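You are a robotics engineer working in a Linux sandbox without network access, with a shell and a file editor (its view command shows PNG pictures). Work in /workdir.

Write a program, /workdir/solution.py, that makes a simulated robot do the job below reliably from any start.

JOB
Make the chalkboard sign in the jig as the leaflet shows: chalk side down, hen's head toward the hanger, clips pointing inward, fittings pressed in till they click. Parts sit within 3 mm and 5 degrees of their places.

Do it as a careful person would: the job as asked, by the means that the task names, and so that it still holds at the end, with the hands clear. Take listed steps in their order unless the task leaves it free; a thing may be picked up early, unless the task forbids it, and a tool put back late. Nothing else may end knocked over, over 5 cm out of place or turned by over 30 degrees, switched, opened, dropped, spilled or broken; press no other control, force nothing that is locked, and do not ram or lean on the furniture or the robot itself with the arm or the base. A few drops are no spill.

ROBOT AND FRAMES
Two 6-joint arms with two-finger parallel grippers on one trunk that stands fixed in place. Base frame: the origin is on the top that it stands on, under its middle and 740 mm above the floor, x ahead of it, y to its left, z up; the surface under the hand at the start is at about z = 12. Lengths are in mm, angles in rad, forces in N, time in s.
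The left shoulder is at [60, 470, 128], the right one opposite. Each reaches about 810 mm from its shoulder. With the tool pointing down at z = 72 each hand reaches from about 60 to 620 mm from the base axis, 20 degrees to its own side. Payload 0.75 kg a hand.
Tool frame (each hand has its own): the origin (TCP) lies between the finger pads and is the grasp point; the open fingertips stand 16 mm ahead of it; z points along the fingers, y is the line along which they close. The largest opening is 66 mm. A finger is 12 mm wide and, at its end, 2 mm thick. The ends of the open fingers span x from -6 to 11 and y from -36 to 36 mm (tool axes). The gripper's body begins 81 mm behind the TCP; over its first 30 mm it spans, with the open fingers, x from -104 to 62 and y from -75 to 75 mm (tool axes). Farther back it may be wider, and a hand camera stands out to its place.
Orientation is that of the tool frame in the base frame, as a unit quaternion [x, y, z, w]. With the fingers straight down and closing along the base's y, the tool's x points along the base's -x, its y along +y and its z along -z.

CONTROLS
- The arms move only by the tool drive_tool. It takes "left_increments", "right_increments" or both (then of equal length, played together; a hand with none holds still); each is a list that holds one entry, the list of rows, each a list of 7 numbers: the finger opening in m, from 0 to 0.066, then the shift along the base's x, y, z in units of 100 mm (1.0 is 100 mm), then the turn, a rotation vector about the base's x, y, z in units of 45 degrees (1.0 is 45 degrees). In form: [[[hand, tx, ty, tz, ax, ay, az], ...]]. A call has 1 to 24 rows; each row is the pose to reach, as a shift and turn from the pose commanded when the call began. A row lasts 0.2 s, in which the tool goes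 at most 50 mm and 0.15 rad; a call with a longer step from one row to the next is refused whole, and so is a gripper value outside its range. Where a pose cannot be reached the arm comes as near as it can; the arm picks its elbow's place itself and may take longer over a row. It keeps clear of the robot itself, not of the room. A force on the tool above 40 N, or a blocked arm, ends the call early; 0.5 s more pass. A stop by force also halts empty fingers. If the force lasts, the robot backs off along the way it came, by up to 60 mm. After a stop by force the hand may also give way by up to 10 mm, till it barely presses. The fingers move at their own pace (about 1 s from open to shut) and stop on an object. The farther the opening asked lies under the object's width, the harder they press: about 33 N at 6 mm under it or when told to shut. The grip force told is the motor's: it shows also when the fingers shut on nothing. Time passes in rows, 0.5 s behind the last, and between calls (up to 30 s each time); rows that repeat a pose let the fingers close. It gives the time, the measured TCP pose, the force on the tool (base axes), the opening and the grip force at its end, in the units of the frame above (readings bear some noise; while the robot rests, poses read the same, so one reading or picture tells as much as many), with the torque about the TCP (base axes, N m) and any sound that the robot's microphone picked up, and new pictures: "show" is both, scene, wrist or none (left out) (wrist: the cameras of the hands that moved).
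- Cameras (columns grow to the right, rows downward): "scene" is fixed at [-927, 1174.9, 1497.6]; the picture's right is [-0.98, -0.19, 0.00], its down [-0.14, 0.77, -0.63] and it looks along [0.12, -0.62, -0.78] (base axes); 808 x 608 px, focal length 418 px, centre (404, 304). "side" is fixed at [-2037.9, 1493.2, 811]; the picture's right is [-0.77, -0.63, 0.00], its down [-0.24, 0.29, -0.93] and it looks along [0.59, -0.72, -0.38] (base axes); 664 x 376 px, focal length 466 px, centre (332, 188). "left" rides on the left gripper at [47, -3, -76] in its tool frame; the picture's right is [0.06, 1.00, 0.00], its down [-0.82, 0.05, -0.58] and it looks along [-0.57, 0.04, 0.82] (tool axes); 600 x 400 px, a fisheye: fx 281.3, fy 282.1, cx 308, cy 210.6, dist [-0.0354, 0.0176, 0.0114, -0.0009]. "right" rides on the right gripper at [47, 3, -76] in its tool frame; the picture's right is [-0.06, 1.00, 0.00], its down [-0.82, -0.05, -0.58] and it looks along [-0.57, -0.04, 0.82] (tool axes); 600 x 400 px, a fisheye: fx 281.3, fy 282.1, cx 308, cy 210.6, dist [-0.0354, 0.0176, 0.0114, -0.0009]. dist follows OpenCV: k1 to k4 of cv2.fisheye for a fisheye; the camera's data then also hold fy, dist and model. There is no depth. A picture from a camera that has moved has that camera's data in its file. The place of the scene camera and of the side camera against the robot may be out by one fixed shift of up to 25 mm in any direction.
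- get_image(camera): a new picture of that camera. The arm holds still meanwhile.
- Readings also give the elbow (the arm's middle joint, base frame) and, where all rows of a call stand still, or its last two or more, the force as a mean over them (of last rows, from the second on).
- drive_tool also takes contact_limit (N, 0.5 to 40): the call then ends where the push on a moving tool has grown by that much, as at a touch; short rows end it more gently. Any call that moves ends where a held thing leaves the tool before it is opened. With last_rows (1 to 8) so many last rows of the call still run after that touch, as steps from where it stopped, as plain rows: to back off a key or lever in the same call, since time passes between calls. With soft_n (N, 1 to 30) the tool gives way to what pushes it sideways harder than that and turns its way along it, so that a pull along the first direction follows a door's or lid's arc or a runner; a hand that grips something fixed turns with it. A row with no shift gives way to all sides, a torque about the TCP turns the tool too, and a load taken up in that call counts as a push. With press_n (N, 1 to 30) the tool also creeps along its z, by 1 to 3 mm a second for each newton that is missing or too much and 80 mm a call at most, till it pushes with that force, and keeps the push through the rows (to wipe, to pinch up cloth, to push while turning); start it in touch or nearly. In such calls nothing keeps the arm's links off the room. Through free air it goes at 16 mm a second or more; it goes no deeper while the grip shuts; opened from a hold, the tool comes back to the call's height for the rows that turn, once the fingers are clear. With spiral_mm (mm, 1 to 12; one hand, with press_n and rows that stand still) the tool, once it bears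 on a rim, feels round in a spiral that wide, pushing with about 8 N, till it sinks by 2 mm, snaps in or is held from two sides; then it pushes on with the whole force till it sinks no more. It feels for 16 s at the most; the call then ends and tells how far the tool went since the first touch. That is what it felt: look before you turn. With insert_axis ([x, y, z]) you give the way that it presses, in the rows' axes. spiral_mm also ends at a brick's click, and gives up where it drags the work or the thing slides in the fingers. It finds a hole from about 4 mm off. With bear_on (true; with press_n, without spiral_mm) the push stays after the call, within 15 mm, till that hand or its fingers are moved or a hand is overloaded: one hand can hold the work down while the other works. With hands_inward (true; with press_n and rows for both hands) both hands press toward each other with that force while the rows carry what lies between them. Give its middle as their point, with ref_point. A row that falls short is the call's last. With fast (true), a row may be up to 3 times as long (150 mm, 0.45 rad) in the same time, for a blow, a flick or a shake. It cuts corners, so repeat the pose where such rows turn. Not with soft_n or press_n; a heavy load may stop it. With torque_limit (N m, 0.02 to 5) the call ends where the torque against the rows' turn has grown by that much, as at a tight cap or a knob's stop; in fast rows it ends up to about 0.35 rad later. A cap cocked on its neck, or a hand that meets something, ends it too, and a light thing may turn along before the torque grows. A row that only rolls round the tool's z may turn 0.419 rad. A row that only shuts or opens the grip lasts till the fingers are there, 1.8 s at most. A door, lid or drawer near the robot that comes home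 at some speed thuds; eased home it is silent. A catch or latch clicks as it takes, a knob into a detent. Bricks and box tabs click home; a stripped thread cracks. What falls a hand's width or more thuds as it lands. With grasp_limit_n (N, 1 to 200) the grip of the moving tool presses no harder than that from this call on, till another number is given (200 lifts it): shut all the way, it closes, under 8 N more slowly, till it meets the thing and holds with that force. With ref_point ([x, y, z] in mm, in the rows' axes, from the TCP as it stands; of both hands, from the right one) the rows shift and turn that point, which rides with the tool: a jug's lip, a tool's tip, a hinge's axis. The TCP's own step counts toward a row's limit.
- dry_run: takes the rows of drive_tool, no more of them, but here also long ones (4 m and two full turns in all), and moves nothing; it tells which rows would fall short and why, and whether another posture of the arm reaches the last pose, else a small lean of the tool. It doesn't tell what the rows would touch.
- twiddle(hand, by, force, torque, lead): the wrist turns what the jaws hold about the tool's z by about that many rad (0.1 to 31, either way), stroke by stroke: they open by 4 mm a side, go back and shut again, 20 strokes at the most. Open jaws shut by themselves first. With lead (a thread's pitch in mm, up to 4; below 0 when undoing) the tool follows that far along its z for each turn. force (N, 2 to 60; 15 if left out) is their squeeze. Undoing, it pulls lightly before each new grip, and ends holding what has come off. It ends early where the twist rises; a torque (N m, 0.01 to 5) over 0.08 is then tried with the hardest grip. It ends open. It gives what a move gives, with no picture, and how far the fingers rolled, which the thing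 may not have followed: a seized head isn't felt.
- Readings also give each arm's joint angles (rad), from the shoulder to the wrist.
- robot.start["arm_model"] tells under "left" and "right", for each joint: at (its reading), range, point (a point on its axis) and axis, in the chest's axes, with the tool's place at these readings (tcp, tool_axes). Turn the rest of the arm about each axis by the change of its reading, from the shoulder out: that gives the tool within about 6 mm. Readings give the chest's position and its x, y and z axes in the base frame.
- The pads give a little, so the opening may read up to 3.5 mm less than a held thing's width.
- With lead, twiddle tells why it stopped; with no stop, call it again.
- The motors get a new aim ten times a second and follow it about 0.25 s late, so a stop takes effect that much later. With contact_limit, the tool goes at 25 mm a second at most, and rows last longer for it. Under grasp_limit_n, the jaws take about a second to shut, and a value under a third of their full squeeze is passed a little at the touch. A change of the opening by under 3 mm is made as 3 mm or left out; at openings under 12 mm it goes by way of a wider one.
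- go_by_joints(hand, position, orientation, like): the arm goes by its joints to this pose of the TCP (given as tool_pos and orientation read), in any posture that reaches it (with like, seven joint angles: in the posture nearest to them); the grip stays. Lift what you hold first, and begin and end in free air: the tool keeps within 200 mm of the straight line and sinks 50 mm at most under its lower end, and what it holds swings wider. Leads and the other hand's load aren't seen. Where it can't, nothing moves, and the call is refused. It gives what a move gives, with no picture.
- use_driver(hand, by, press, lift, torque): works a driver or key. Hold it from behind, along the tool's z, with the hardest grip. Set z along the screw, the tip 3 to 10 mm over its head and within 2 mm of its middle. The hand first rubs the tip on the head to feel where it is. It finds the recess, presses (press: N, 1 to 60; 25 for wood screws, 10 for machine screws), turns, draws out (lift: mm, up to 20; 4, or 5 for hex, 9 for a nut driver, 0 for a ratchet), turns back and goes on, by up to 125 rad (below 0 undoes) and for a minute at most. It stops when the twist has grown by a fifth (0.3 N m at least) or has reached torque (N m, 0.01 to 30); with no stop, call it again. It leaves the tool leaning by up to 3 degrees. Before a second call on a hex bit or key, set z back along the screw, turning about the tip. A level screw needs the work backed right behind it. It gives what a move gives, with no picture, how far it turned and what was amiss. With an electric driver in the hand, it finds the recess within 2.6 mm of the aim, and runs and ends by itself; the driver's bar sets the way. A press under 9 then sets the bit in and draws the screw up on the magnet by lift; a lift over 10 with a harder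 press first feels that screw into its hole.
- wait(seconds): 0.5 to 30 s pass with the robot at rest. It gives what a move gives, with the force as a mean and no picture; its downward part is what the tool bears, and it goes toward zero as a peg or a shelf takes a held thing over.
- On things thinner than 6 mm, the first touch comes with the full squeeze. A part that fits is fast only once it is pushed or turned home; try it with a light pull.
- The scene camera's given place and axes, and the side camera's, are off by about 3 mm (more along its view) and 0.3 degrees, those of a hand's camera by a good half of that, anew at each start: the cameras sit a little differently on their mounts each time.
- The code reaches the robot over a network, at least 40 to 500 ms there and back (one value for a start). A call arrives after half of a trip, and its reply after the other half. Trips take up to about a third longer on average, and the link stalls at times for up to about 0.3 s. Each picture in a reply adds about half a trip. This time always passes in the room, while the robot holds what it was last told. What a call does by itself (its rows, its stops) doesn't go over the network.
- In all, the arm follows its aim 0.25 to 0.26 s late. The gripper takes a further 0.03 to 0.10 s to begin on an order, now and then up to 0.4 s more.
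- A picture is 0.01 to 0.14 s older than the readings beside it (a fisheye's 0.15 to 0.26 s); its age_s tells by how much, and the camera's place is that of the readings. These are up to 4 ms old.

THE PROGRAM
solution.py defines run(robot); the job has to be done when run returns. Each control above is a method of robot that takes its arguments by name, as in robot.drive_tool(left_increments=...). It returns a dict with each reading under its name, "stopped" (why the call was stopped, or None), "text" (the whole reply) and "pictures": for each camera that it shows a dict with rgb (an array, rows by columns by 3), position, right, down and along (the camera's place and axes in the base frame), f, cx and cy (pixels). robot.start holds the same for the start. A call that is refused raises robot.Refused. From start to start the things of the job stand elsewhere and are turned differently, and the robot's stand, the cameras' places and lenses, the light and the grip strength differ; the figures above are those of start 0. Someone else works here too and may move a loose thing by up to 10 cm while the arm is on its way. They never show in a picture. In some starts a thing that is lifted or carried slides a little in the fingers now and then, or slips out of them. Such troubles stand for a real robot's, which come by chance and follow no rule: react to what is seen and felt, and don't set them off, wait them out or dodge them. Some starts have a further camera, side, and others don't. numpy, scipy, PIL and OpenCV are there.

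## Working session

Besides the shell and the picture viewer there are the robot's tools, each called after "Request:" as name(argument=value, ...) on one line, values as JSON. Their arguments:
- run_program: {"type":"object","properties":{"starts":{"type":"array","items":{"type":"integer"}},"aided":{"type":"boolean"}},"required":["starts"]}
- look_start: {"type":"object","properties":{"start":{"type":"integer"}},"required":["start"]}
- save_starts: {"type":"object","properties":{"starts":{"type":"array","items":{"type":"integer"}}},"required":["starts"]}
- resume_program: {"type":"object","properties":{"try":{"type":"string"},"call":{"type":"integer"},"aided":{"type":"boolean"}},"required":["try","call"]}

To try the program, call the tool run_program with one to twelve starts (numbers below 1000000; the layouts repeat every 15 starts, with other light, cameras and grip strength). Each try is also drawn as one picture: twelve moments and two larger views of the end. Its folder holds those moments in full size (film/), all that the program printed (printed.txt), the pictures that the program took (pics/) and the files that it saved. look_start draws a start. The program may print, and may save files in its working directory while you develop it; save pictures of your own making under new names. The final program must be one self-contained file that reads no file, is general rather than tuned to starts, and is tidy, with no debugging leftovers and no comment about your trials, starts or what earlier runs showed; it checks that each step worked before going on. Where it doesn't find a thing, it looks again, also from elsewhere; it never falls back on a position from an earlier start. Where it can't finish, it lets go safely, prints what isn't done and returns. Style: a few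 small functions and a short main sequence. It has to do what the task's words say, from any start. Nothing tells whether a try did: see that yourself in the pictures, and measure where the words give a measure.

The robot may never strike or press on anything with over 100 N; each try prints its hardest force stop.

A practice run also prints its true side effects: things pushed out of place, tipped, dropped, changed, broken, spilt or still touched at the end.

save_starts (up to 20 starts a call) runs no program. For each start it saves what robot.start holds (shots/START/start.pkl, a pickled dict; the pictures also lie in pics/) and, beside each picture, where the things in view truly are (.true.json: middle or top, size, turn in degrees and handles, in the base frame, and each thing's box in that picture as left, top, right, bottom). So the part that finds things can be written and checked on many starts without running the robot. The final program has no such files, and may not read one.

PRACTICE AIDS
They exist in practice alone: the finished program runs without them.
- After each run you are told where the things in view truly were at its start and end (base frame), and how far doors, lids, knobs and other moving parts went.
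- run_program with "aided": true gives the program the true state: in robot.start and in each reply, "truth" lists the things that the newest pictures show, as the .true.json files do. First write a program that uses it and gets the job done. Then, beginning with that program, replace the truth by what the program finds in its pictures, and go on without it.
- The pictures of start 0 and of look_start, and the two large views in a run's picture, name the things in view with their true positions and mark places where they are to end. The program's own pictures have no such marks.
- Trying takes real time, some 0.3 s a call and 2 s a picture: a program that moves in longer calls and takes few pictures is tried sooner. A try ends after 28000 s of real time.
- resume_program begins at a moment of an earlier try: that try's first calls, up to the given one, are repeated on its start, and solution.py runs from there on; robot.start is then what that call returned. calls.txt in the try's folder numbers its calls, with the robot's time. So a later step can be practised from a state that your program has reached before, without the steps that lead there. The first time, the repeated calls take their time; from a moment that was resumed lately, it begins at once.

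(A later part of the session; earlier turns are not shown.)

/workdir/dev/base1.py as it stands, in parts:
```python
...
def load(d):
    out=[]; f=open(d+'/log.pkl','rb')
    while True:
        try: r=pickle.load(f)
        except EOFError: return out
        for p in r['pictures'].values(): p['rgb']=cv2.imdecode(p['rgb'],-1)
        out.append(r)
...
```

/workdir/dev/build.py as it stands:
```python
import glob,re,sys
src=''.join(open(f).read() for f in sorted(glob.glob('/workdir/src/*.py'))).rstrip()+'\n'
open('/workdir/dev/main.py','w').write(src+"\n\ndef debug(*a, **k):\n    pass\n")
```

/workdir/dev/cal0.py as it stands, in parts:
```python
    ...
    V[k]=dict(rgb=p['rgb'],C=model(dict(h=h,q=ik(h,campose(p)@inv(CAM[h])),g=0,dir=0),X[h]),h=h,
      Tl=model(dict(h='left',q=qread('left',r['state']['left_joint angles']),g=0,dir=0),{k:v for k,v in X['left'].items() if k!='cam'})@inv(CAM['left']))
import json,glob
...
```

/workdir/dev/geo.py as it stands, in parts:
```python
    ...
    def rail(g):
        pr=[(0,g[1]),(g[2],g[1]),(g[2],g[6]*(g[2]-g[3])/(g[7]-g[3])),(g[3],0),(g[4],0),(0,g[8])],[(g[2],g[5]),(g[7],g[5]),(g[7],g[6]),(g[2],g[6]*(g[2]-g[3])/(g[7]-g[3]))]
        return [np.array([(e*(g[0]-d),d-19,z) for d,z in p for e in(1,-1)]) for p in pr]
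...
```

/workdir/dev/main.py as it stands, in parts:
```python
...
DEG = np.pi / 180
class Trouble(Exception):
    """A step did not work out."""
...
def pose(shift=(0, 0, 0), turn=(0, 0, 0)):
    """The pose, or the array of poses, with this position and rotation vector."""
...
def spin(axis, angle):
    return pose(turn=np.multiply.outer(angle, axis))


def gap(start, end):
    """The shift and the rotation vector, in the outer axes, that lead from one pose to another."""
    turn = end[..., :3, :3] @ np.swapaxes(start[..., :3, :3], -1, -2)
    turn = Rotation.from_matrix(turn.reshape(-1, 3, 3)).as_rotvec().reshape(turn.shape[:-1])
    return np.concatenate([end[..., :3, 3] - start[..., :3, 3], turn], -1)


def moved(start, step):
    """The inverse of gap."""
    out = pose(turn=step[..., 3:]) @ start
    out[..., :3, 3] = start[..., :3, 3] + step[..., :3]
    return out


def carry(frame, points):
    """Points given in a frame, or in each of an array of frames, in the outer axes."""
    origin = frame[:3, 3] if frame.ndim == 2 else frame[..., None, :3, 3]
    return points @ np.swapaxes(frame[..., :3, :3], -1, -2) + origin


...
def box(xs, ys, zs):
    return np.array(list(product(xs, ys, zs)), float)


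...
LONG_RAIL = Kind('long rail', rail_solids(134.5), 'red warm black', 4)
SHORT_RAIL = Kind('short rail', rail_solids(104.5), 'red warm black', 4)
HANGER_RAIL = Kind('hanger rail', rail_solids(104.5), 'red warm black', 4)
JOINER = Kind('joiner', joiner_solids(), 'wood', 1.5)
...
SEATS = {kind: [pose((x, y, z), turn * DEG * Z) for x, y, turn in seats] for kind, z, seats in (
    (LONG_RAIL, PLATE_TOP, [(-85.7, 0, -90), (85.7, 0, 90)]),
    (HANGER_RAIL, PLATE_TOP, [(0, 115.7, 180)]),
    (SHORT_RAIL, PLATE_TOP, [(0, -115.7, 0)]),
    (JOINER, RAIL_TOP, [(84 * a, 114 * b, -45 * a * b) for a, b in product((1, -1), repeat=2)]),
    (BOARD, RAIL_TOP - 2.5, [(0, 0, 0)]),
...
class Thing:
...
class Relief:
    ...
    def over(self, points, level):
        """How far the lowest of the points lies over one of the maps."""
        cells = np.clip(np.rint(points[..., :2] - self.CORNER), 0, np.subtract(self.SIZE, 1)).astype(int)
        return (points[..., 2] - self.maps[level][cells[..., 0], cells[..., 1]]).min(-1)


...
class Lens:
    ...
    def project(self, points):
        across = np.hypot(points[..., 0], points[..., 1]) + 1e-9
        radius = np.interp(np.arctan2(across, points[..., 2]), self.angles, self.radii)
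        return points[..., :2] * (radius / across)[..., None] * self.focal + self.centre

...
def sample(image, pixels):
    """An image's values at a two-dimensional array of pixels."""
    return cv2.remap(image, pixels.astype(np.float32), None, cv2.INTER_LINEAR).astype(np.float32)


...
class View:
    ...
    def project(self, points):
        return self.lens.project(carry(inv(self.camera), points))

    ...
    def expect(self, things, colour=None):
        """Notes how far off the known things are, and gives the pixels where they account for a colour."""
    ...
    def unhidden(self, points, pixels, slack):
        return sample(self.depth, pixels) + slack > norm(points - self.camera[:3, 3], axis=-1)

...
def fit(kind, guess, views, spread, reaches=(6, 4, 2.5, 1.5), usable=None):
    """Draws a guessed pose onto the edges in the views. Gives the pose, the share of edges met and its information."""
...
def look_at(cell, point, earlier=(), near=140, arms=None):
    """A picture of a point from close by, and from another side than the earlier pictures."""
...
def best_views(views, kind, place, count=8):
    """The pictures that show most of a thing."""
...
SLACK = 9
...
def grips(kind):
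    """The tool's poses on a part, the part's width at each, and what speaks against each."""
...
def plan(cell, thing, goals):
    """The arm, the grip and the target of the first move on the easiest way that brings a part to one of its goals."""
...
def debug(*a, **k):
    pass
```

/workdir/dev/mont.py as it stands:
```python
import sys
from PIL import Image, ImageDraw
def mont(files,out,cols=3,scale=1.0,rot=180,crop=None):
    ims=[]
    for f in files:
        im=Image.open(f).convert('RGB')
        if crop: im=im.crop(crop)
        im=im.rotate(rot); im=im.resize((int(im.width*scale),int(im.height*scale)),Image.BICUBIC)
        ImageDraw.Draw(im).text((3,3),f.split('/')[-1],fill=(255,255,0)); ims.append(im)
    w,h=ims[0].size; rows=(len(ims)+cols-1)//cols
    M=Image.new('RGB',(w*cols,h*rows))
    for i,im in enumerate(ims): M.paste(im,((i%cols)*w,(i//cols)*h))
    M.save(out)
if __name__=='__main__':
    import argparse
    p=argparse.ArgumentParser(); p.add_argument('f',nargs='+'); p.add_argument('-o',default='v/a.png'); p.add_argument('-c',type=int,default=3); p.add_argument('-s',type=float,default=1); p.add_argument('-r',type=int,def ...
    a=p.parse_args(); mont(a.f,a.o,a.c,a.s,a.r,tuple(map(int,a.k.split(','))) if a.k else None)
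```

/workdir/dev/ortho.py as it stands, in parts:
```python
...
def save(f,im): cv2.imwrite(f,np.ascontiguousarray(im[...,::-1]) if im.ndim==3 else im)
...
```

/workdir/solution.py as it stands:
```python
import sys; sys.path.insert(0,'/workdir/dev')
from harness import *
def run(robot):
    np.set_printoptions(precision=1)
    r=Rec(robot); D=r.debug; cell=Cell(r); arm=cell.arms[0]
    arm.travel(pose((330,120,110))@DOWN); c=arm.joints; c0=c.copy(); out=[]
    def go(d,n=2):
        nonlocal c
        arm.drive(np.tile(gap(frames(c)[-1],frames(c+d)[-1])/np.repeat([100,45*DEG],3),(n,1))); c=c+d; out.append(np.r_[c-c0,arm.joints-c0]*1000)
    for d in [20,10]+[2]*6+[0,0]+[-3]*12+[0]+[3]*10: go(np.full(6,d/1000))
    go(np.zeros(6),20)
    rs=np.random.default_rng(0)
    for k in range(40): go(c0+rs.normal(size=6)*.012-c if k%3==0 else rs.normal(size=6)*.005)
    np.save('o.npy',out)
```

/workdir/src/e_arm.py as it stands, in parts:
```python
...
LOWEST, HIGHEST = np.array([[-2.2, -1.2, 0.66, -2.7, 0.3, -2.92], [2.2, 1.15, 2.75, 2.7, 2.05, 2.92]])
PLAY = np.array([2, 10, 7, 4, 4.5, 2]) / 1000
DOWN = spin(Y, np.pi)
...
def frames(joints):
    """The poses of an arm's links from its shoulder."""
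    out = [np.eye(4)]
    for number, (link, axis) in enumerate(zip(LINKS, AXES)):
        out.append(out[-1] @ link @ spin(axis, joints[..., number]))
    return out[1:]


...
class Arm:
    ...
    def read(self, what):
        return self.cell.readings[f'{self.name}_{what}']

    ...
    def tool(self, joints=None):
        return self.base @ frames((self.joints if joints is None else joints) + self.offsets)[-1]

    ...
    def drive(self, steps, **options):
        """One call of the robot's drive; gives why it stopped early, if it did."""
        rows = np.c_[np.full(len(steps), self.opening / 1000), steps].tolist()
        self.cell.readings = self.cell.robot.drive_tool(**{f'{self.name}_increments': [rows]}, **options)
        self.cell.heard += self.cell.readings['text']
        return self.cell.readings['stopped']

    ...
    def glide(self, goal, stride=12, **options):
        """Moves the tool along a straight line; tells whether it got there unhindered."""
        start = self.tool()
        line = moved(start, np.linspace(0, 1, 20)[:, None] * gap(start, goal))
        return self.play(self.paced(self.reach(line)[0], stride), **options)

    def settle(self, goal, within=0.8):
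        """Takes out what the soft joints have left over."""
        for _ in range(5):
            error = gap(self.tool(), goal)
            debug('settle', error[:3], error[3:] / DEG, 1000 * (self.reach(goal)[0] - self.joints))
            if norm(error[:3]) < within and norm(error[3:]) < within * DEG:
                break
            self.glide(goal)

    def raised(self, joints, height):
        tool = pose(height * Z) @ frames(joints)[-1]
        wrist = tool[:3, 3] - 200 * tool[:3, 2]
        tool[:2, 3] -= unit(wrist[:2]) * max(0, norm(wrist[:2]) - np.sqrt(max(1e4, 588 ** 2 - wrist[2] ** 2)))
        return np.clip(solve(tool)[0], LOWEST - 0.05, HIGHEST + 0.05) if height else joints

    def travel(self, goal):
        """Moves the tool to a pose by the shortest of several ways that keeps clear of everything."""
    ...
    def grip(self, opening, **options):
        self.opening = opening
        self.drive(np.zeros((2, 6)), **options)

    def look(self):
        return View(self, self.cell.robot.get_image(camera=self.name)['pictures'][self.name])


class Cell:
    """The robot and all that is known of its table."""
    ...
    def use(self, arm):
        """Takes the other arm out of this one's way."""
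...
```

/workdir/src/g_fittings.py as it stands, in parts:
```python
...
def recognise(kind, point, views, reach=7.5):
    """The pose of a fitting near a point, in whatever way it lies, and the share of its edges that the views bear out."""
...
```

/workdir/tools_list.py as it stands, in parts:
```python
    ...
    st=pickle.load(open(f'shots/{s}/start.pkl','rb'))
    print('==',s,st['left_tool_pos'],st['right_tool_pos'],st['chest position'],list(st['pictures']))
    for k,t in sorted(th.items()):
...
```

```bash
cd /workdir && python3 -c "
import numpy as np; np.set_printoptions(precision=1,suppress=True,linewidth=200)
o=np.load('runs/011_start1/o.npy'); print(o[:34,5:].T)"
```

```text
[[20.  30.  32.  34.  36.  38.  40.  42.  42.  42.  39.  36.  33.  30.  27.  24.  21.  18.  15.  12.   9.   6.   6.   9.  12.  15.  18.  21.  24.  27.  30.  33.  36.  36. ]
 [23.2 29.2 32.4 36.7 36.2 40.  43.8 44.5 43.8 44.7 44.  43.  40.8 36.2 34.1 29.5 27.2 26.6 24.9 16.5 15.1 15.1 15.7 15.2 15.2 16.6 20.8 23.7 23.8 25.9 32.9 33.2 38.9 38.7]
 [-2.4  3.2  3.6  6.8  6.3  8.9 10.2 11.1 11.9 12.4 12.7 12.3 10.9 11.6 10.7 12.2 10.9 11.6  9.7 10.9  8.9 10.1  9.1  6.6  6.3  4.6  5.1  4.2  3.4  3.4  4.5  4.9  6.8 10.8]
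 [19.8 29.8 39.  40.1 46.6 46.  51.3 51.6 51.2 51.6 51.6 52.6 49.3 44.9 44.8 41.7 39.9 35.5 32.1 26.2 27.7 17.7 17.7 17.3 19.8 22.3 25.3 30.6 34.  39.6 39.5 40.5 45.5 43.6]
 [11.6 26.7 27.4 25.9 32.8 32.7 36.9 36.7 38.  36.4 37.7 34.6 30.6 30.  26.9 28.2 24.7 12.8 10.6  9.2  7.8  3.9  2.6  3.   9.8  9.8  9.3 13.4 20.1 26.8 24.8 32.1 31.4 32.2]
 [12.2 23.7 23.9 26.4 25.3 28.7 29.4 31.1 32.2 32.6 33.9 30.3 27.7 18.7 19.5 19.9 12.7 15.3 11.9 12.3 -1.6  2.6  1.9  2.   4.9  4.   6.2  6.4 11.5 13.6 22.3 22.9 27.1 32.1]
 [20.  25.7 28.6 41.4 40.8 44.7 49.1 49.8 48.9 48.2 47.2 41.  39.9 35.4 34.2 31.3 30.  26.9 25.8 17.9 14.8 16.  16.9 16.4 16.4 17.8 20.2 21.9 30.1 30.2 37.9 38.1 41.9 41.5]]
```

```bash
cd /workdir && cat > /tmp/p.py <<'E'
import sys; sys.path.insert(0,'/workdir/dev')
from harness import *
np.set_printoptions(precision=1)
L=logs(('011_start1',999))[-73:]; o=np.load('runs/011_start1/o.npy'); L=logs(('011_start1',999))[-len(o):]
print([k for k in L[0] if k.startswith('left')],L[0]['left_orientation'],L[0]['left_tool_pos'])
Q=np.array([np.delete(r['left_joint angles'],2) for r in L]); print(o[:34,0].astype(int)); print(np.rint((Q-Q[0])[:34].T*1000).astype(int))
P=np.array([r['left_tool_pos'] for r in L]); print((P-P[0])[:34].T)
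G=gap(pose((60,470,128))@frames(Q)[-1],np.array([told(r,'left') for r in L])); print((G*np.repeat([1,1000],3)).mean(0),(G*np.repeat([1,1000],3)).std(0))
print(np.array([r['right_orientation'] for r in L])[:8]*1000,np.array([r['right_tool_pos'] for r in L])[:8].T)
E
python3 /tmp/p.py
```

```text
['left_tool_pos', 'left_orientation', 'left_contact_force', 'left_moment', 'left_gripper_width', 'left_gripper_force', 'left_joint angles', 'left_elbow', "left joints allow a turn about the tool's z of"] [0.0, 1.0, 0.017, -0.007] [332.9, 135.4, 105.3]
[20 30 32 34 36 38 40 42 42 42 39 36 33 30 27 24 21 18 15 12  9  6  6  9 12 15 18 21 24 27 30 33 36 36]
[[  0  -7 -11 -14 -14 -18 -21 -21 -21 -21 -21 -21 -18 -14 -12  -7  -4  -4  -2   5   7   7   7   7   7   5   2  -2  -2  -4 -11 -11 -16 -16]
 [  0   7   7   8  10  12  12  14  14  14  14  14  14  14  14  14  14  14  14  12  12  12  10   8   7   7   7   7   7   7   7   7  10  12]
 [  0  10  19  21  26  26  31  33  33  33  33  33  28  24  24  22  19  17  12   8   7   0   0   0   1   3   7  12  14  19  21  21  26  26]
 [  0 -14 -16 -16 -21 -21 -27 -27 -27 -27 -27 -23 -20 -18 -14 -14 -13  -2   0   3   3   7   7   7   1   1   0  -2  -9 -14 -14 -20 -20 -20]
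 [  0  12  12  14  14  18  18  19  19  19  21  18  18   7   9   7   2   2   0  -1 -12 -10 -10 -12  -8  -8  -7  -5   0   4   9  11  16  19]
 [  0  -6  -9 -21 -21 -25 -28 -28 -28 -28 -28 -21 -20 -16 -16 -13  -9  -7  -7   1   3   5   5   5   5   1   0  -4  -9 -11 -16 -18 -23 -23]]
[[  0.    0.9   0.3   0.9   0.7   1.5   2.2   2.1   2.    1.9   1.7   1.2   0.9   1.3   0.1  -0.7  -0.7  -2.2  -2.   -4.   -3.2  -2.5  -2.4  -2.4  -2.2  -2.   -1.5  -0.9  -1.1  -0.7   0.2   1.1   1.3   1. ]
 [  0.    7.6  10.7  12.4  14.4  15.9  18.8  19.3  19.4  19.6  19.8  18.8  16.5  12.8  11.9  10.2   7.6   5.4   3.3  -0.4  -2.8  -4.9  -5.   -5.2  -3.4  -2.6  -0.5   2.    4.4   7.4  10.4  11.7  15.   15.5]
 [  0.   -5.   -7.7  -9.3 -10.8 -11.7 -13.6 -14.  -14.2 -14.5 -14.6 -14.8 -13.4 -12.7 -12.3 -12.1 -11.2 -10.3  -8.6  -7.5  -7.2  -4.9  -4.5  -3.3  -3.8  -3.8  -4.8  -5.9  -6.4  -7.9  -8.2  -8.6 -10.7 -11.8]]
[   0.1 -676.     0.3   56.8   -0.7  -15.7] [ 0.2 25.5  0.3 81.2  1.  22. ]
[[  -2. 1000.   -3.   -6.]
 [  -2. 1000.   -3.   -6.]
 [  -2. 1000.   -3.   -6.]
 [  -2. 1000.   -2.   -6.]
 [  -2. 1000.   -2.   -5.]
 [  -1. 1000.   -2.   -5.]
 [  -1. 1000.   -2.   -5.]
 [  -1. 1000.   -2.   -5.]] [[ 343.9  343.9  343.9  343.9  343.9  343.9  344.   344. ]
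 [-302.3 -302.3 -302.3 -302.3 -302.3 -302.3 -302.3 -302.4]
 [ 239.4  239.4  239.4  239.3  239.3  239.3  239.3  239.3]]
```

```bash
cd /workdir && python3 - <<'E'
s=open('solution.py').read(); a=s.index("    for d in [20,10]")
s=s[:a]+'''    for j in(4,2,0):
        for d in [20]+[2]*11+[-2]*12: go(np.eye(6)[j]*d/1000,1)
    np.save('o.npy',out)
'''
open('solution.py','w').write(s)
E
cat > /tmp/p.py <<'E'
import sys; sys.path.insert(0,'/workdir/dev')
from harness import *
np.set_printoptions(precision=1)
L=logs(('012_start1',999))[-72:]
for k in range(3):
    Q=np.array([np.delete(r['left_joint angles'],2) for r in L[24*k:24*k+24]]); print(np.rint((Q-Q[0]).T*1000).astype(int))
    P=np.array([r['left_tool_pos'] for r in L[24*k:24*k+24]]); print(norm(P-P[0],axis=1))
E
```

```text
(no output)
```

Request:
run_program(starts=[1])

```text
start 1: the program ran to its end; ended at 66 s after 73 calls; force stops 0; side effects: none; picture: runs/012_start1/film.png
truly, at the start (base frame, mm): long rail middle [172.0, 251.0, 11.0], turned 88.0 degrees; short rail middle [257.0, 324.0, 11.0], turned -102.0 degrees; long rail middle [401.0, 362.0, 11.0], turned -92.0 degrees; hanger rail middle [481.0, 297.0, 11.0], turned 94.0 degrees; hen chalkboard middle [475.0, -285.0, 78.0], turned -90.0 degrees; bow tie joiner middle [429.0, -226.0, 11.0], turned -67.0 degrees; bow tie joiner middle [433.0, -449.0, 11.0], turned 129.0 degrees; bow tie joiner middle [184.0, -20.0, 11.0], turned -64.0 degrees; bow tie joiner middle [599.0, -338.0, 11.0], turned -136.0 degrees; retaining clip middle [276.0, -463.0, 7.0], turned -176.0 degrees; retaining clip middle [108.0, -235.0, 7.0], turned 66.0 degrees; retaining clip middle [631.0, -239.0, 7.0], turned -141.0 degrees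; retaining clip middle [109.0, -174.0, 7.0], turned 100.0 degrees; picture hanger middle [420.0, -304.0, 13.0], turned -16.0 degrees; orange pumpkin slat middle [305.0, -513.0, 78.0], turned 0.0 degrees; cream pumpkin slat middle [305.0, -554.0, 78.0], turned 0.0 degrees
truly, at the end (base frame, mm): long rail middle [172.0, 251.0, 11.0], turned 88.0 degrees; short rail middle [257.0, 324.0, 11.0], turned -102.0 degrees; long rail middle [401.0, 362.0, 11.0], turned -92.0 degrees; hanger rail middle [481.0, 297.0, 11.0], turned 94.0 degrees; hen chalkboard middle [475.0, -285.0, 78.0], turned -90.0 degrees; bow tie joiner middle [429.0, -226.0, 11.0], turned -67.0 degrees; bow tie joiner middle [433.0, -449.0, 11.0], turned 129.0 degrees; bow tie joiner middle [184.0, -20.0, 11.0], turned -64.0 degrees; bow tie joiner middle [599.0, -338.0, 11.0], turned -136.0 degrees; retaining clip middle [276.0, -463.0, 7.0], turned -176.0 degrees; retaining clip middle [108.0, -235.0, 7.0], turned 66.0 degrees; retaining clip middle [631.0, -239.0, 7.0], turned -141.0 degrees; retaining clip middle [109.0, -174.0, 7.0], turned 100.0 degrees; picture hanger middle [420.0, -304.0, 13.0], turned -16.0 degrees; orange pumpkin slat middle [305.0, -513.0, 78.0], turned 0.0 degrees; cream pumpkin slat middle [305.0, -554.0, 78.0], turned 0.0 degrees
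```

```bash
cd /workdir && python3 /tmp/p.py
```

```text
[[ 0  0  0  0  0  0 -2 -2 -2 -2 -2 -2 -2 -2 -4 -4 -4 -4 -4 -4 -4 -4 -4 -4]
 [ 0 -1 -1 -1 -3 -3 -3 -5 -5 -5 -5 -5 -7 -7 -7 -7 -7 -7 -7 -8 -8 -8 -8 -8]
 [ 0  2  2  2  2  2  3  7  7  7  7  7  7  7  5  5  7  7  5  5  5  5  7  7]
 [ 0  0  0  0  0  0  0  0  2  2  2  2  2  2  2  0  0  0  0  0  0  0  0  0]
 [ 0  0 12 12 12 12 12 12 12 22 22 22 22 22 24 17 17 15 15 15  7  7  7  7]
 [ 0  0  0  0 -2 -2 -2 -3 -3 -3 -3 -3 -3 -3 -3 -3 -3 -3 -3 -3 -3 -3 -3 -3]]
[0.  0.8 3.1 3.  3.1 3.1 3.5 4.6 4.7 6.4 6.4 6.4 6.4 6.5 6.6 5.5 5.5 5.6 5.5 5.5 3.6 3.7 3.7 3.7]
[[ 0  0  0  0  2  2  2  2  2  2  2  2  2  2  2  2  2  2  2  2  2  2  2  2]
 [ 0  0  0 -2 -2 -2 -2 -2 -2 -4 -4 -4 -4 -4 -4 -4 -4 -6 -6 -6 -6 -6 -6 -6]
 [ 0  0  7 14 14 14 14 16 18 20 20 25 25 25 25 23 23 23 18 16 11  9  9  9]
 [ 0  0  0  0  1  1  1  1  1  1  1  1  1  1  1  1  1  0  0  0  0  0  0  0]
 [ 0  0 -2 -5 -5  0  0  0  0  2  2  2  2  2  5  0  0  0  2  3  7  0  0  0]
 [ 0  0  0  0  0  0  0  0  0  0  0  0  0  0  0  0  0  0  0  0  0  0  0  0]]
[0.  0.2 2.7 4.6 4.5 4.9 5.  5.4 6.6 7.  7.  9.2 9.2 9.2 9.5 8.4 8.2 7.9 6.  5.3 4.5 2.6 2.6 2.4]
[[  0  -2  -2  -5  -7  -7  -7  -7 -14 -16 -17 -19 -19 -19 -19 -16 -14 -12 -12  -9  -9  -5  -2  -2]
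 [  0   0   0   0  -1  -1  -1  -1  -1  -1  -1  -1  -1  -1  -1  -1  -1  -1  -1  -1  -1  -1  -1  -1]
 [  0   0   0  -2  -2  -2  -2  -2  -2  -2  -2  -2  -2  -2  -2  -2  -2  -2  -2  -2  -4  -4  -4  -4]
 [  0   2   2   2   4  -1  -3  -3  -1   0   0   0   0   0   0   0   0   0   0   0   0   0   0   0]
 [  0   0   0   0   0   0   2   2   0   0  -2  -2  -2  -2  -2  -2  -2   2   2   2   2   3   5   5]
 [  0   0  -2  -2  -2   5   5   5   5   3   2   0   0   0   2   3   7   3   3   3   3   3   3   3]]
[0.  0.4 0.8 1.5 2.2 3.8 3.9 4.  6.6 7.2 7.6 8.6 8.5 8.5 8.  7.1 6.1 5.7 5.4 4.  4.1 2.9 1.9 1.9]
```

```bash
cd /workdir && cat > solution.py <<'E'
import sys; sys.path.insert(0,'/workdir/dev')
from harness import *
def run(robot):
    np.set_printoptions(precision=1)
    r=Rec(robot); D=r.debug; cell=Cell(r); arm=cell.arms[0]; E={}
    for p,tl in(((330,120,80),(0,0,0)),((420,90,80),(0,0,1)),((260,0,80),(-.6,0,1.5)),((150,200,80),(0,0,-1)),((300,350,80),(0,.3,0)),((500,400,80),(0,0,0))):
        T=pose(p,tl)@DOWN; arm.travel(T@pose(-30*Z))
        for name,play,keep in(('A',(3,10,3.5,1,1.5,1),0),('B',(0,0,0,0,0,0),0),('C',(3,10,3.5,1,1.5,1),1),('D',(1.5,6,2,0,0,0),1)):
            M.PLAY=np.array(play)/1000; arm.lag=np.zeros(6); arm.glide(T@pose(-45*Z)); arm.glide(T@pose(-16*Z)); arm.glide(T,4); e=[gap(arm.tool(),T)]
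            for k in range(4):
                G=T.copy()
                if keep: G[:3,:3]=arm.tool()[:3,:3]
                arm.glide(G); e.append(gap(arm.tool(),T))
            e=np.array(e); E.setdefault(name,[]).append(np.r_[norm(e[:,:3],axis=1),norm(e[-1,3:])/DEG])
    for k,v in E.items(): D(k,*v,'mean',np.mean(v,0))
E
```

```text
(no output)
```

Request:
run_program(starts=[1])

```text
start 1: the program ran to its end; ended at 247 s after 175 calls; force stops 0; side effects: none; picture: runs/013_start1/film.png
truly, at the start (base frame, mm): long rail middle [172.0, 251.0, 11.0], turned 88.0 degrees; short rail middle [257.0, 324.0, 11.0], turned -102.0 degrees; long rail middle [401.0, 362.0, 11.0], turned -92.0 degrees; hanger rail middle [481.0, 297.0, 11.0], turned 94.0 degrees; hen chalkboard middle [475.0, -285.0, 78.0], turned -90.0 degrees; bow tie joiner middle [429.0, -226.0, 11.0], turned -67.0 degrees; bow tie joiner middle [433.0, -449.0, 11.0], turned 129.0 degrees; bow tie joiner middle [184.0, -20.0, 11.0], turned -64.0 degrees; bow tie joiner middle [599.0, -338.0, 11.0], turned -136.0 degrees; retaining clip middle [276.0, -463.0, 7.0], turned -176.0 degrees; retaining clip middle [108.0, -235.0, 7.0], turned 66.0 degrees; retaining clip middle [631.0, -239.0, 7.0], turned -141.0 degrees; retaining clip middle [109.0, -174.0, 7.0], turned 100.0 degrees; picture hanger middle [420.0, -304.0, 13.0], turned -16.0 degrees; orange pumpkin slat middle [305.0, -513.0, 78.0], turned 0.0 degrees; cream pumpkin slat middle [305.0, -554.0, 78.0], turned 0.0 degrees
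truly, at the end (base frame, mm): long rail middle [172.0, 251.0, 11.0], turned 88.0 degrees; short rail middle [257.0, 324.0, 11.0], turned -102.0 degrees; long rail middle [401.0, 362.0, 11.0], turned -92.0 degrees; hanger rail middle [481.0, 297.0, 11.0], turned 94.0 degrees; hen chalkboard middle [475.0, -285.0, 78.0], turned -90.0 degrees; bow tie joiner middle [429.0, -226.0, 11.0], turned -67.0 degrees; bow tie joiner middle [433.0, -449.0, 11.0], turned 129.0 degrees; bow tie joiner middle [184.0, -20.0, 11.0], turned -64.0 degrees; bow tie joiner middle [599.0, -338.0, 11.0], turned -136.0 degrees; retaining clip middle [276.0, -463.0, 7.0], turned -176.0 degrees; retaining clip middle [108.0, -235.0, 7.0], turned 66.0 degrees; retaining clip middle [631.0, -239.0, 7.0], turned -141.0 degrees; retaining clip middle [109.0, -174.0, 7.0], turned 100.0 degrees; picture hanger middle [420.0, -304.0, 13.0], turned -16.0 degrees; orange pumpkin slat middle [305.0, -513.0, 78.0], turned 0.0 degrees; cream pumpkin slat middle [305.0, -554.0, 78.0], turned 0.0 degrees
```

```bash
cd /workdir && cat runs/013_start1/dbg.txt
```

```text
[64 69s/1] NOTE left hand out of reach, approached as far as the arm can: row 1 (row 1: joint 6 at its end (1 is at the shoulder); short by 7.0 mm and 0.017 rad)
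[68 72s/1] NOTE left hand out of reach, approached as far as the arm can: row 3 (row 3: joint 6 at its end (1 is at the shoulder); short by 9.0 mm and 0.017 rad)
[72 78s/1] NOTE left hand out of reach, approached as far as the arm can: row 1 (row 1: joint 6 at its end (1 is at the shoulder); short by 4.0 mm and 0.017 rad)
[82 89s/2] NOTE left hand out of reach, approached as far as the arm can: row 1 (row 1: joint 6 at its end (1 is at the shoulder); short by 8.0 mm and 0.017 rad)
[175 180s/2] A [2.9 2.9 1.3 1.4 1.4 0.4] [5.6 1.7 2.9 1.  0.8 0.1] [1.2 2.5 2.6 2.4 1.5 0.3] [1.4 2.7 1.8 2.1 2.2 0.3] [1.8 1.1 1.5 1.2 1.5 0.5] [1.3 4.3 2.3 2.8 1.3 0.3] mean [2.4 2.5 2.1 1.8 1.4 0.3]
[175 180s/2] B [1.  1.3 2.5 0.5 1.6 0. ] [1.4 1.8 2.3 2.7 2.3 0.6] [4.5 2.3 1.8 1.5 1.5 0.2] [0.5 0.7 1.9 2.  0.5 0.5] [4.7 0.3 1.6 1.8 1.5 0.3] [4.4 0.7 0.8 0.9 2.2 0.3] mean [2.8 1.2 1.8 1.6 1.6 0.3]
[175 180s/2] C [1.2 2.  0.9 0.6 0.4 0.2] [5.5 1.3 2.3 0.6 0.8 0.3] [0.9 1.8 0.9 0.5 1.  0.6] [0.9 1.4 1.8 0.8 0.7 0.4] [2.2 0.6 1.1 1.  1.1 0.3] [3.  0.3 0.2 0.5 0.8 0.4] mean [2.3 1.2 1.2 0.7 0.8 0.4]
[175 180s/2] D [1.8 2.8 0.3 0.5 0.4 0.1] [5.2 2.2 0.8 1.6 0.7 0.9] [4.2 0.7 0.3 0.5 0.7 0.4] [0.9 0.4 1.2 1.8 0.6 0.2] [2.6 1.2 1.6 0.9 0.8 0.5] [6.5 1.2 0.7 1.  1.  0.8] mean [3.5 1.4 0.8 1.  0.7 0.5]
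```

```bash
cd /workdir && python3 - <<'E'
p='/workdir/src/e_arm.py'; s=open(p).read()
s=s.replace("np.array([2, 10, 7, 4, 4.5, 2])","np.array([2.5, 9, 3.2, 0.7, 1, 0.7])")
a=s.index("    def settle"); b=s.index("    def raised")
s=s[:a]+'''    def settle(self, goal, stride=12, within=0.8):
        """Glides to a pose and takes out what the soft joints leave over."""
        self.glide(goal, stride)
        for _ in range(6):
            error = gap(self.tool(), goal)
            if norm(error[3:]) < 0.9 * DEG:
                if norm(error[:3]) < within:
                    break
                error[3:] = 0
            self.glide(moved(self.tool(), error))
            within += 0.1
        debug('settle', _, gap(self.tool(), goal)[:3], gap(self.tool(), goal)[3:] / DEG)

'''+s[b:]
open(p,'w').write(s)
p='/workdir/src/g_fittings.py'; s=open(p).read()
s+='''def find_hole(view, point, reach=4):
    """The place of a hole in a rail's top near a point, and how clearly it shows."""
    steps = np.arange(-reach - 6, reach + 6.1, 0.25)
    points = point + np.dstack(np.meshgrid(steps, steps, 0))
    pixels = view.project(points)
    shown = sample(view.free.view(np.uint8), pixels) * view.unhidden(points, pixels, 5)
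    light = np.log(sample(view.rgb, pixels)[..., 0] + 10)
    radii = np.hypot(*np.mgrid[-6:6.1:0.25, -6:6.1:0.25])
    means, shares = [], []
    for part in radii < 3.2, (radii > 3.6) & (radii < 5.5):
        kernel = np.float32(part / part.sum())
        shares.append(cv2.matchTemplate(shown, kernel, cv2.TM_CCORR))
        means.append(cv2.matchTemplate(light * shown, kernel, cv2.TM_CCORR) / np.maximum(shares[-1], 0.01))
    contrast = (means[1] - means[0]) * (np.min(shares, 0) > 0.6)
    return points[24:-24, 24:-24].reshape(-1, 3)[contrast.argmax()], contrast.max()


def hanger_holes(rail, views):
    """How clearly a rail shows the two holes for the hanger."""
    holes = carry(rail.place, box((-21, 21), [-5.4], [22]))
    return np.median([find_hole(view, hole)[1] for view in best_views(views, rail.kind, rail.place, 3) for hole in holes])


'''
open(p,'w').write(s)
E
cat > src/i_handling.py <<'E'
# ---------------------------------------------------------------- picking up and putting down

def examine(cell, thing):
    """Looks closely at a fitting from two sides and corrects its pose."""
    views = []
    for _ in range(2):
        views.append(look_at(cell, thing.middle, views))
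    place, share = recognise(thing.kind, thing.middle, views)
    debug('examine', thing.kind.name, place, share, view=views, things=[Thing(thing.kind, place)])
    if share < 0.3:
        raise Trouble(f'the {thing.kind.name} is not where it was')
    thing.place = place


def take(cell, arm, thing, grip):
    """Grips a part and lifts it."""
    tool, width = (column[grip] for column in grips(thing.kind)[:2])
    arm.opening = min(66, width + 30)
    cell.use(arm).travel(thing.place @ tool @ pose(-30 * Z))
    view = arm.look()
    place, share, _ = fit(thing.kind, thing.place, [view], np.array([3, 3, 0.3, 0.005, 0.005, 0.05]))
    debug('take', gap(thing.place, place), share, view=view, things=[Thing(thing.kind, place)])
    if share < 0.25:
        raise Trouble(f'the {thing.kind.name} is not where it was')
    thing.place = place
    arm.opening = min(66, width + SLACK)
    arm.settle(place @ tool @ pose(-16 * Z), within=1.5)
    arm.settle(place @ tool, 4)
    arm.grip(0)
    debug('gripped', arm.width, arm.read('gripper_force'), gap(arm.tool(), place @ tool))
    arm.load, arm.hold = thing, inv(arm.tool()) @ place
    arm.glide(pose(25 * Z) @ arm.tool(), 6)


def check_hold(arm):
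    """Measures how the part sits between the fingers; gives the picture."""
    view, tool = arm.look(), arm.tool()
    place, share, _ = fit(arm.load.kind, tool @ arm.hold, [view], np.repeat([1, 0.03], 3))
    debug('hold', gap(arm.hold, inv(tool) @ place) / np.repeat([1, DEG], 3), share, view=view, things=[Thing(arm.load.kind, place)])
    arm.hold, arm.load.place = inv(tool) @ place, place
    view.expect([arm.load])
    return view


def let_go(arm):
    arm.load.place = arm.tool() @ arm.hold
    arm.grip(min(66, arm.width + SLACK))
    arm.load = None
    arm.glide(arm.tool() @ pose(-30 * Z), 6)


def lay_rail(cell, arm, seat):
    arm.travel(pose(35 * Z) @ seat @ inv(arm.hold))
    check_hold(arm)
    outward = 0 if arm.load.kind is LONG_RAIL else -5 * Y
    arm.settle(seat @ pose(26 * Z + outward) @ inv(arm.hold), within=1.5)
    arm.settle(seat @ pose(15 * Z + outward) @ inv(arm.hold), 4)
    arm.settle(seat @ pose(14 * Z) @ inv(arm.hold), 2)
    arm.glide(seat @ pose(-1 * Z) @ inv(arm.hold), 3)
    debug('laid', gap(seat, arm.tool() @ arm.hold), arm.read('contact_force'))
    let_go(arm)


E
python3 dev/build.py; cat > solution.py <<'E'
import sys; sys.path.insert(0,'/workdir/dev')
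from harness import *
def run(robot):
    r=Rec(robot); D=r.debug; cell,_=restore('/workdir/runs/008_start1/e.pkl',r)
    S=[t for t in cell.things if t.kind is SHORT_RAIL]
    for v in cell.views: v.expect(cell.things)
    h=[hanger_holes(t,cell.views) for t in S]; D(h); S[np.argmax(h)].kind=HANGER_RAIL
    for kind in LONG_RAIL,HANGER_RAIL,SHORT_RAIL:
        seats=[cell.jig@x for x in SEATS[kind]]
        for t in [t for t in cell.things if t.kind is kind]:
            arm,g,target,fin=plan(cell,t,seats); take(cell,arm,t,g); lay_rail(cell,arm,target); seats=[x for x in seats if x is not target]
    D('rails'); dump('a',cell)
    t=[t for t in cell.things if t.kind is JOINER][0]; seats=[cell.jig@x for x in SEATS[JOINER]]
    examine(cell,t); arm,g,target,fin=plan(cell,t,seats+[x@spin(Z,np.pi) for x in seats]); take(cell,arm,t,g)
    arm.travel(pose(35*Z)@target@inv(arm.hold)); v=check_hold(arm)
    H=carry(target,box((-12,12),[0],[0])); F=[find_hole(v,h) for h in H]; D([(p-h,c) for (p,c),h in zip(F,H)])
    dump('b',cell,target=target,F=F,arm=arm)
E
```

```text
(no output)
```

Request:
resume_program(try="008_start1", call=75)

```text
start 1: the program ran to its end; ended at 365 s after 102 calls; force stops 0; side effects: sg key1 is still touched; picture: runs/014_start1/film.png
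truly, at the start (base frame, mm): long rail middle [172.0, 251.0, 11.0], turned 88.0 degrees; short rail middle [257.0, 324.0, 11.0], turned -102.0 degrees; long rail middle [401.0, 362.0, 11.0], turned -92.0 degrees; hanger rail middle [481.0, 297.0, 11.0], turned 94.0 degrees; hen chalkboard middle [475.0, -285.0, 78.0], turned -90.0 degrees; bow tie joiner middle [429.0, -226.0, 11.0], turned -67.0 degrees; bow tie joiner middle [433.0, -449.0, 11.0], turned 129.0 degrees; bow tie joiner middle [184.0, -20.0, 11.0], turned -64.0 degrees; bow tie joiner middle [599.0, -338.0, 11.0], turned -136.0 degrees; retaining clip middle [276.0, -463.0, 7.0], turned -176.0 degrees; retaining clip middle [108.0, -235.0, 7.0], turned 66.0 degrees; retaining clip middle [631.0, -239.0, 7.0], turned -141.0 degrees; retaining clip middle [109.0, -174.0, 7.0], turned 100.0 degrees; picture hanger middle [420.0, -304.0, 13.0], turned -16.0 degrees; orange pumpkin slat middle [305.0, -513.0, 78.0], turned 0.0 degrees; cream pumpkin slat middle [305.0, -554.0, 78.0], turned 0.0 degrees
truly, at the end (base frame, mm): long rail middle [264.0, 31.0, 23.0], turned -90.0 degrees; short rail middle [350.0, -85.0, 25.0], turned 0.0 degrees; long rail middle [437.0, 31.0, 23.0], turned 90.0 degrees; hanger rail middle [350.0, 146.0, 23.0], turned 180.0 degrees; hen chalkboard middle [475.0, -285.0, 78.0], turned -90.0 degrees; bow tie joiner middle [429.0, -226.0, 11.0], turned -67.0 degrees; bow tie joiner middle [133.0, 57.0, 37.0], turned 165.0 degrees; bow tie joiner middle [184.0, -20.0, 11.0], turned -64.0 degrees; bow tie joiner middle [599.0, -338.0, 11.0], turned -136.0 degrees; retaining clip middle [276.0, -463.0, 7.0], turned -176.0 degrees; retaining clip middle [108.0, -235.0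, 7.0], turned 66.0 degrees; retaining clip middle [631.0, -239.0, 7.0], turned -141.0 degrees; retaining clip middle [109.0, -174.0, 7.0], turned 100.0 degrees; picture hanger middle [420.0, -304.0, 13.0], turned -16.0 degrees; gift crate middle [210.0, 765.0, 23.0], turned -90.0 degrees; leaflet middle [534.0, 815.0, 133.0], turned -90.0 degrees
```

```bash
cd /workdir && cut -c1-150 runs/014_start1/dbg.txt | grep -v settle; grep settle runs/014_start1/dbg.txt | awk '{printf "%s ",$4}'; rm -f v/a.png; python3 dev/mont.py $(ls runs/014_start1/dbg/*.png | tail -6) -c 3 -r 0 -s .6
```

```text
[0 1s/2] (0.02 0.11)
[0 2s/2] plan long rail 1.70 1.60 0 2 0 37.80 0.00 lean (0.00 0.00) <[264.8  31.6  12. ] [-89.6   0.    0. ]>
[4 11s/2] take [-0.45 -1.   -0.03 -0.   -0.    0.  ] 0.73
[9 15s/2] gripped 37.60 28.20 [-0.83  0.04  0.43 -0.    0.    0.  ]
[13 26s/3] hold [ 0.09 -0.25  0.5   0.48 -0.21  0.08] 0.85
[20 34s/3] laid [ 0.62 -2.52  0.62 -0.01 -0.    0.  ] (1.80 -1.40 3.30)
[22 36s/3] plan long rail 1.74 1.60 0 1 0 37.80 0.00 lean (10.00 10.00) <[436.2  32.9  12. ] [90.4  0.   0. ]>
[24 41s/3] take [ 0.86  1.38  0.02 -0.    0.   -0.  ] 0.85
[30 47s/3] gripped 37.60 28.00 [ 0.19 -0.55  0.58 -0.   -0.    0.  ]
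[34 60s/3] hold [-0.33 -0.39  1.04  0.62 -0.05  0.  ] 0.80
[40 66s/3] laid [-0.16  1.26 -0.31  0.01 -0.   -0.  ] (-3.00 2.70 3.60)
[42 69s/3] plan hanger rail 1.70 1.60 0 1 0 37.80 0.00 lean (0.00 0.00) <[349.6 147.9  12. ] [-179.6    0.     0. ]>
[44 74s/4] take [ 0.55 -0.61 -0.08  0.   -0.   -0.  ] 0.76
[49 79s/4] gripped 37.40 27.70 [-0.41  0.38 -0.36 -0.   -0.   -0.  ]
[54 94s/4] hold [ 0.28 -0.04  0.78  0.11  0.06  0.08] 0.71
[59 102s/4] laid [ 0.52 -1.1   1.84 -0.   -0.   -0.  ] (0.00 -0.80 3.50)
[61 105s/4] plan short rail 2.28 1.60 0 1 0 37.80 0.00 lean (35.00 35.00) <[351.4 -83.5  12. ] [0.4 0.  0. ]>
[64 115s/4] take [-0.66 -0.41 -0.07 -0.    0.   -0.  ] 0.73
[67 118s/4] gripped 37.40 27.60 [ 0.17  0.67  0.7   0.01  0.   -0.  ]
[72 135s/5] hold [-0.62  0.18  1.01 -0.15  0.29 -0.26] 0.74
[78 144s/5] laid [ 0.39  1.2   5.09 -0.    0.    0.  ] (0.80 -3.60 0.90)
[80 147s/5] rails
[86 165s/8] examine joiner <[ 437.7 -445.7    9.9] [-5.5 -0.6 -0.2]> 0.69
[86 176s/19] plan joiner 4.11 1.60 9 8 1 38 0.00 lean (4.89 5.00) <[136.  60.  10.] [30.  0.  0.]>
[88 187s/19] take [-0.1  -0.13 -0.16 -0.    0.   -0.  ] 0.65
[98 196s/19] gripped 37.00 28.10 [-0.23  0.75  0.04 -0.    0.    0.  ]
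[102 210s/20] hold [-1.1   0.44  0.48 -0.07  0.34  0.16] 0.65
[102 210s/20] (([-4.  -0.5  0. ] 0.03) ([0.  2.5 0. ] 0.05))
0 2 0 1 2 1 2 1 1 0 1 1 0 0 1 0 0 1 0 1 3 4 
```

View /workdir/v/a.png

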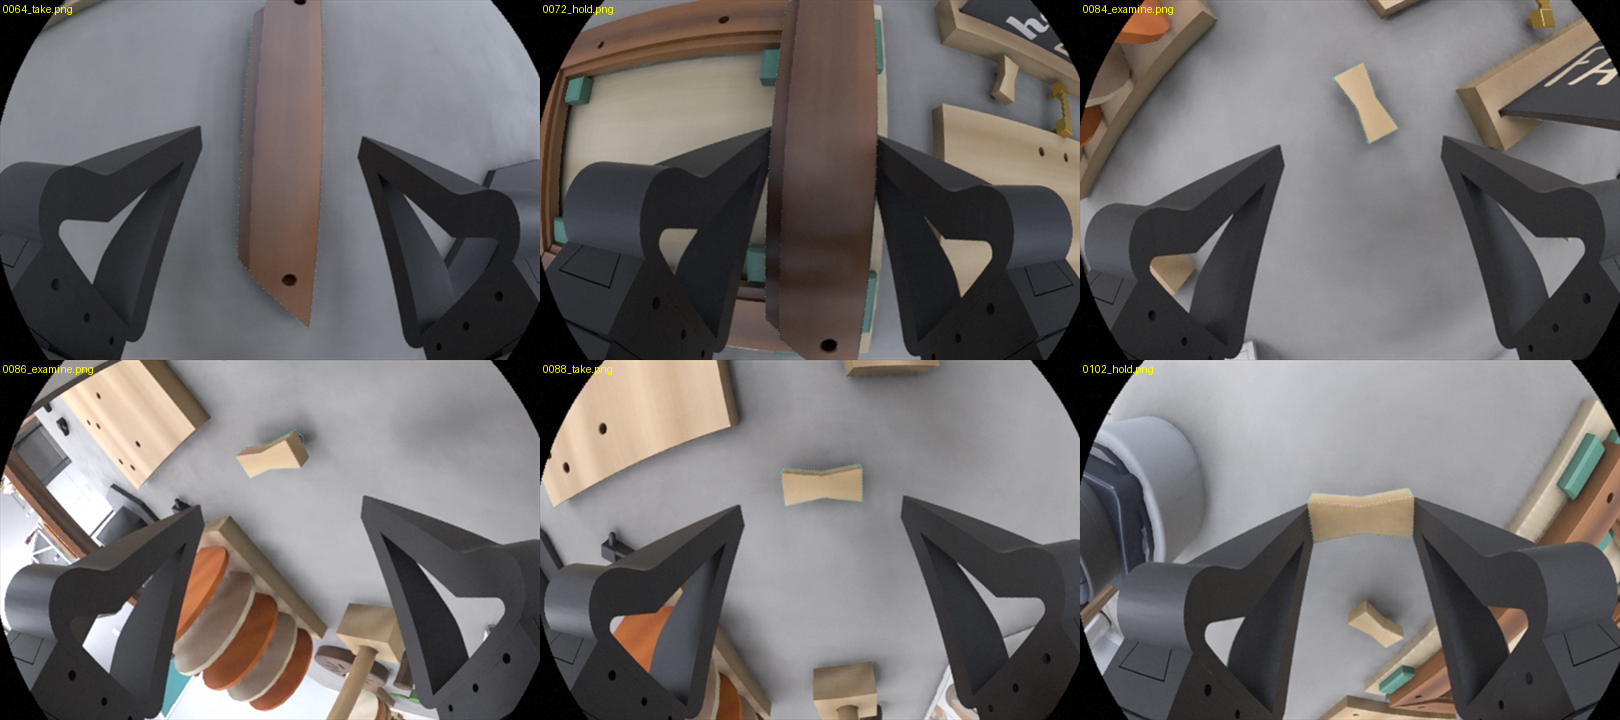

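```bash
cd /workdir && cat > solution.py <<'E'
import sys; sys.path.insert(0,'/workdir/dev')
from harness import *
def run(robot):
    r=Rec(robot); D=r.debug; cell,_=restore('/workdir/runs/014_start1/a.pkl',r,views=False)
    arm=cell.arms[0]; arm.opening=0; arm.load=[t for t in cell.things if t.kind is SHORT_RAIL][0]; seat=cell.jig@SEATS[SHORT_RAIL][0]
    for f in 3,8:
        arm.drive(np.zeros((8,6)),press_n=f,insert_axis=[0,0,-1]); D(f,cell.readings['time'],gap(seat,arm.tool()@arm.hold),arm.read('contact_force'))
    let_go(arm)
    for t in cell.things:
        if 'rail' in t.kind.name: t.place=min((cell.jig@x for x in SEATS[t.kind]),key=lambda x:norm(gap(x,t.place)))
    t=[t for t in cell.things if t.kind is JOINER][0]; seats=[cell.jig@x for x in SEATS[JOINER]]
    examine(cell,t); arm,g,target,fin=plan(cell,t,seats+[x@spin(Z,np.pi) for x in seats]); take(cell,arm,t,g)
    arm.travel(pose(35*Z)@target@inv(arm.hold)); v=check_hold(arm)
    H=carry(target,box((-12,12),[0],[0])); F=[find_hole(v,h) for h in H]; D([(p-h,c) for (p,c),h in zip(F,H)])
    dump('b',cell,target=target,F=F,arm=arm)
E
```

```text
(no output)
```

Request:
resume_program(try="014_start1", call=153)

```text
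start 1: the program ran to its end; ended at 368 s after 25 calls; force stops 0; side effects: sg key1 is still touched; picture: runs/015_start1/film.png
truly, at the start (base frame, mm): long rail middle [172.0, 251.0, 11.0], turned 88.0 degrees; short rail middle [257.0, 324.0, 11.0], turned -102.0 degrees; long rail middle [401.0, 362.0, 11.0], turned -92.0 degrees; hanger rail middle [481.0, 297.0, 11.0], turned 94.0 degrees; hen chalkboard middle [475.0, -285.0, 78.0], turned -90.0 degrees; bow tie joiner middle [429.0, -226.0, 11.0], turned -67.0 degrees; bow tie joiner middle [433.0, -449.0, 11.0], turned 129.0 degrees; bow tie joiner middle [184.0, -20.0, 11.0], turned -64.0 degrees; bow tie joiner middle [599.0, -338.0, 11.0], turned -136.0 degrees; retaining clip middle [276.0, -463.0, 7.0], turned -176.0 degrees; retaining clip middle [108.0, -235.0, 7.0], turned 66.0 degrees; retaining clip middle [631.0, -239.0, 7.0], turned -141.0 degrees; retaining clip middle [109.0, -174.0, 7.0], turned 100.0 degrees; picture hanger middle [420.0, -304.0, 13.0], turned -16.0 degrees; orange pumpkin slat middle [305.0, -513.0, 78.0], turned 0.0 degrees; cream pumpkin slat middle [305.0, -554.0, 78.0], turned 0.0 degrees
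truly, at the end (base frame, mm): long rail middle [264.0, 32.0, 23.0], turned -90.0 degrees; short rail middle [349.0, -86.0, 23.0], turned 0.0 degrees; long rail middle [437.0, 31.0, 23.0], turned 90.0 degrees; hanger rail middle [350.0, 146.0, 23.0], turned 180.0 degrees; hen chalkboard middle [475.0, -285.0, 78.0], turned -90.0 degrees; bow tie joiner middle [429.0, -226.0, 11.0], turned -67.0 degrees; bow tie joiner middle [266.0, -85.0, 69.0], turned 90.0 degrees; bow tie joiner middle [184.0, -20.0, 11.0], turned -64.0 degrees; bow tie joiner middle [599.0, -338.0, 11.0], turned -136.0 degrees; retaining clip middle [276.0, -463.0, 7.0], turned -176.0 degrees; retaining clip middle [108.0, -235.0, 7.0], turned 66.0 degrees; retaining clip middle [631.0, -239.0, 7.0], turned -141.0 degrees; retaining clip middle [109.0, -174.0, 7.0], turned 100.0 degrees; picture hanger middle [420.0, -304.0, 13.0], turned -16.0 degrees; leaflet middle [634.0, 30.0, 133.0], turned -90.0 degrees; gift crate middle [210.0, 765.0, 23.0], turned -90.0 degrees
```

```bash
cd /workdir && cut -c1-250 runs/015_start1/dbg.txt | grep -v settle; rm -f v/a.png; cp $(ls runs/015_start1/dbg/*.png | tail -1) v/a.png
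```

```text
[1 2s/1] 3 305.00 [-0.42 -1.14 -0.97 -0.01 -0.01 -0.  ] (1.10 -8.30 7.80)
[2 5s/1] 8 307.30 [-0.01 -1.37 -0.93 -0.02 -0.02  0.  ] (0.20 -5.40 9.40)
[10 26s/4] examine joiner <[ 437.7 -445.8   10.1] [-5.2 -0.4 -0.6]> 0.62
[10 27s/6] plan joiner 2.20 1.80 3 8 1 38 0.30 lean (0.72 0.00) <[267.4 -82.4  34. ] [-44.6   0.    0. ]>
[12 36s/6] take [-0.19 -0.3  -0.16 -0.    0.   -0.01] 0.69
[19 43s/6] gripped 37.00 28.00 [-0.36 -0.87 -1.4   0.   -0.    0.  ]
[25 62s/7] hold [ 0.44  1.01  1.12  0.31 -0.43  0.16] 0.73
[25 62s/7] (([-0.25  2.25  0.  ] 1.23) ([-1.   0.5  0. ] 1.26))
```

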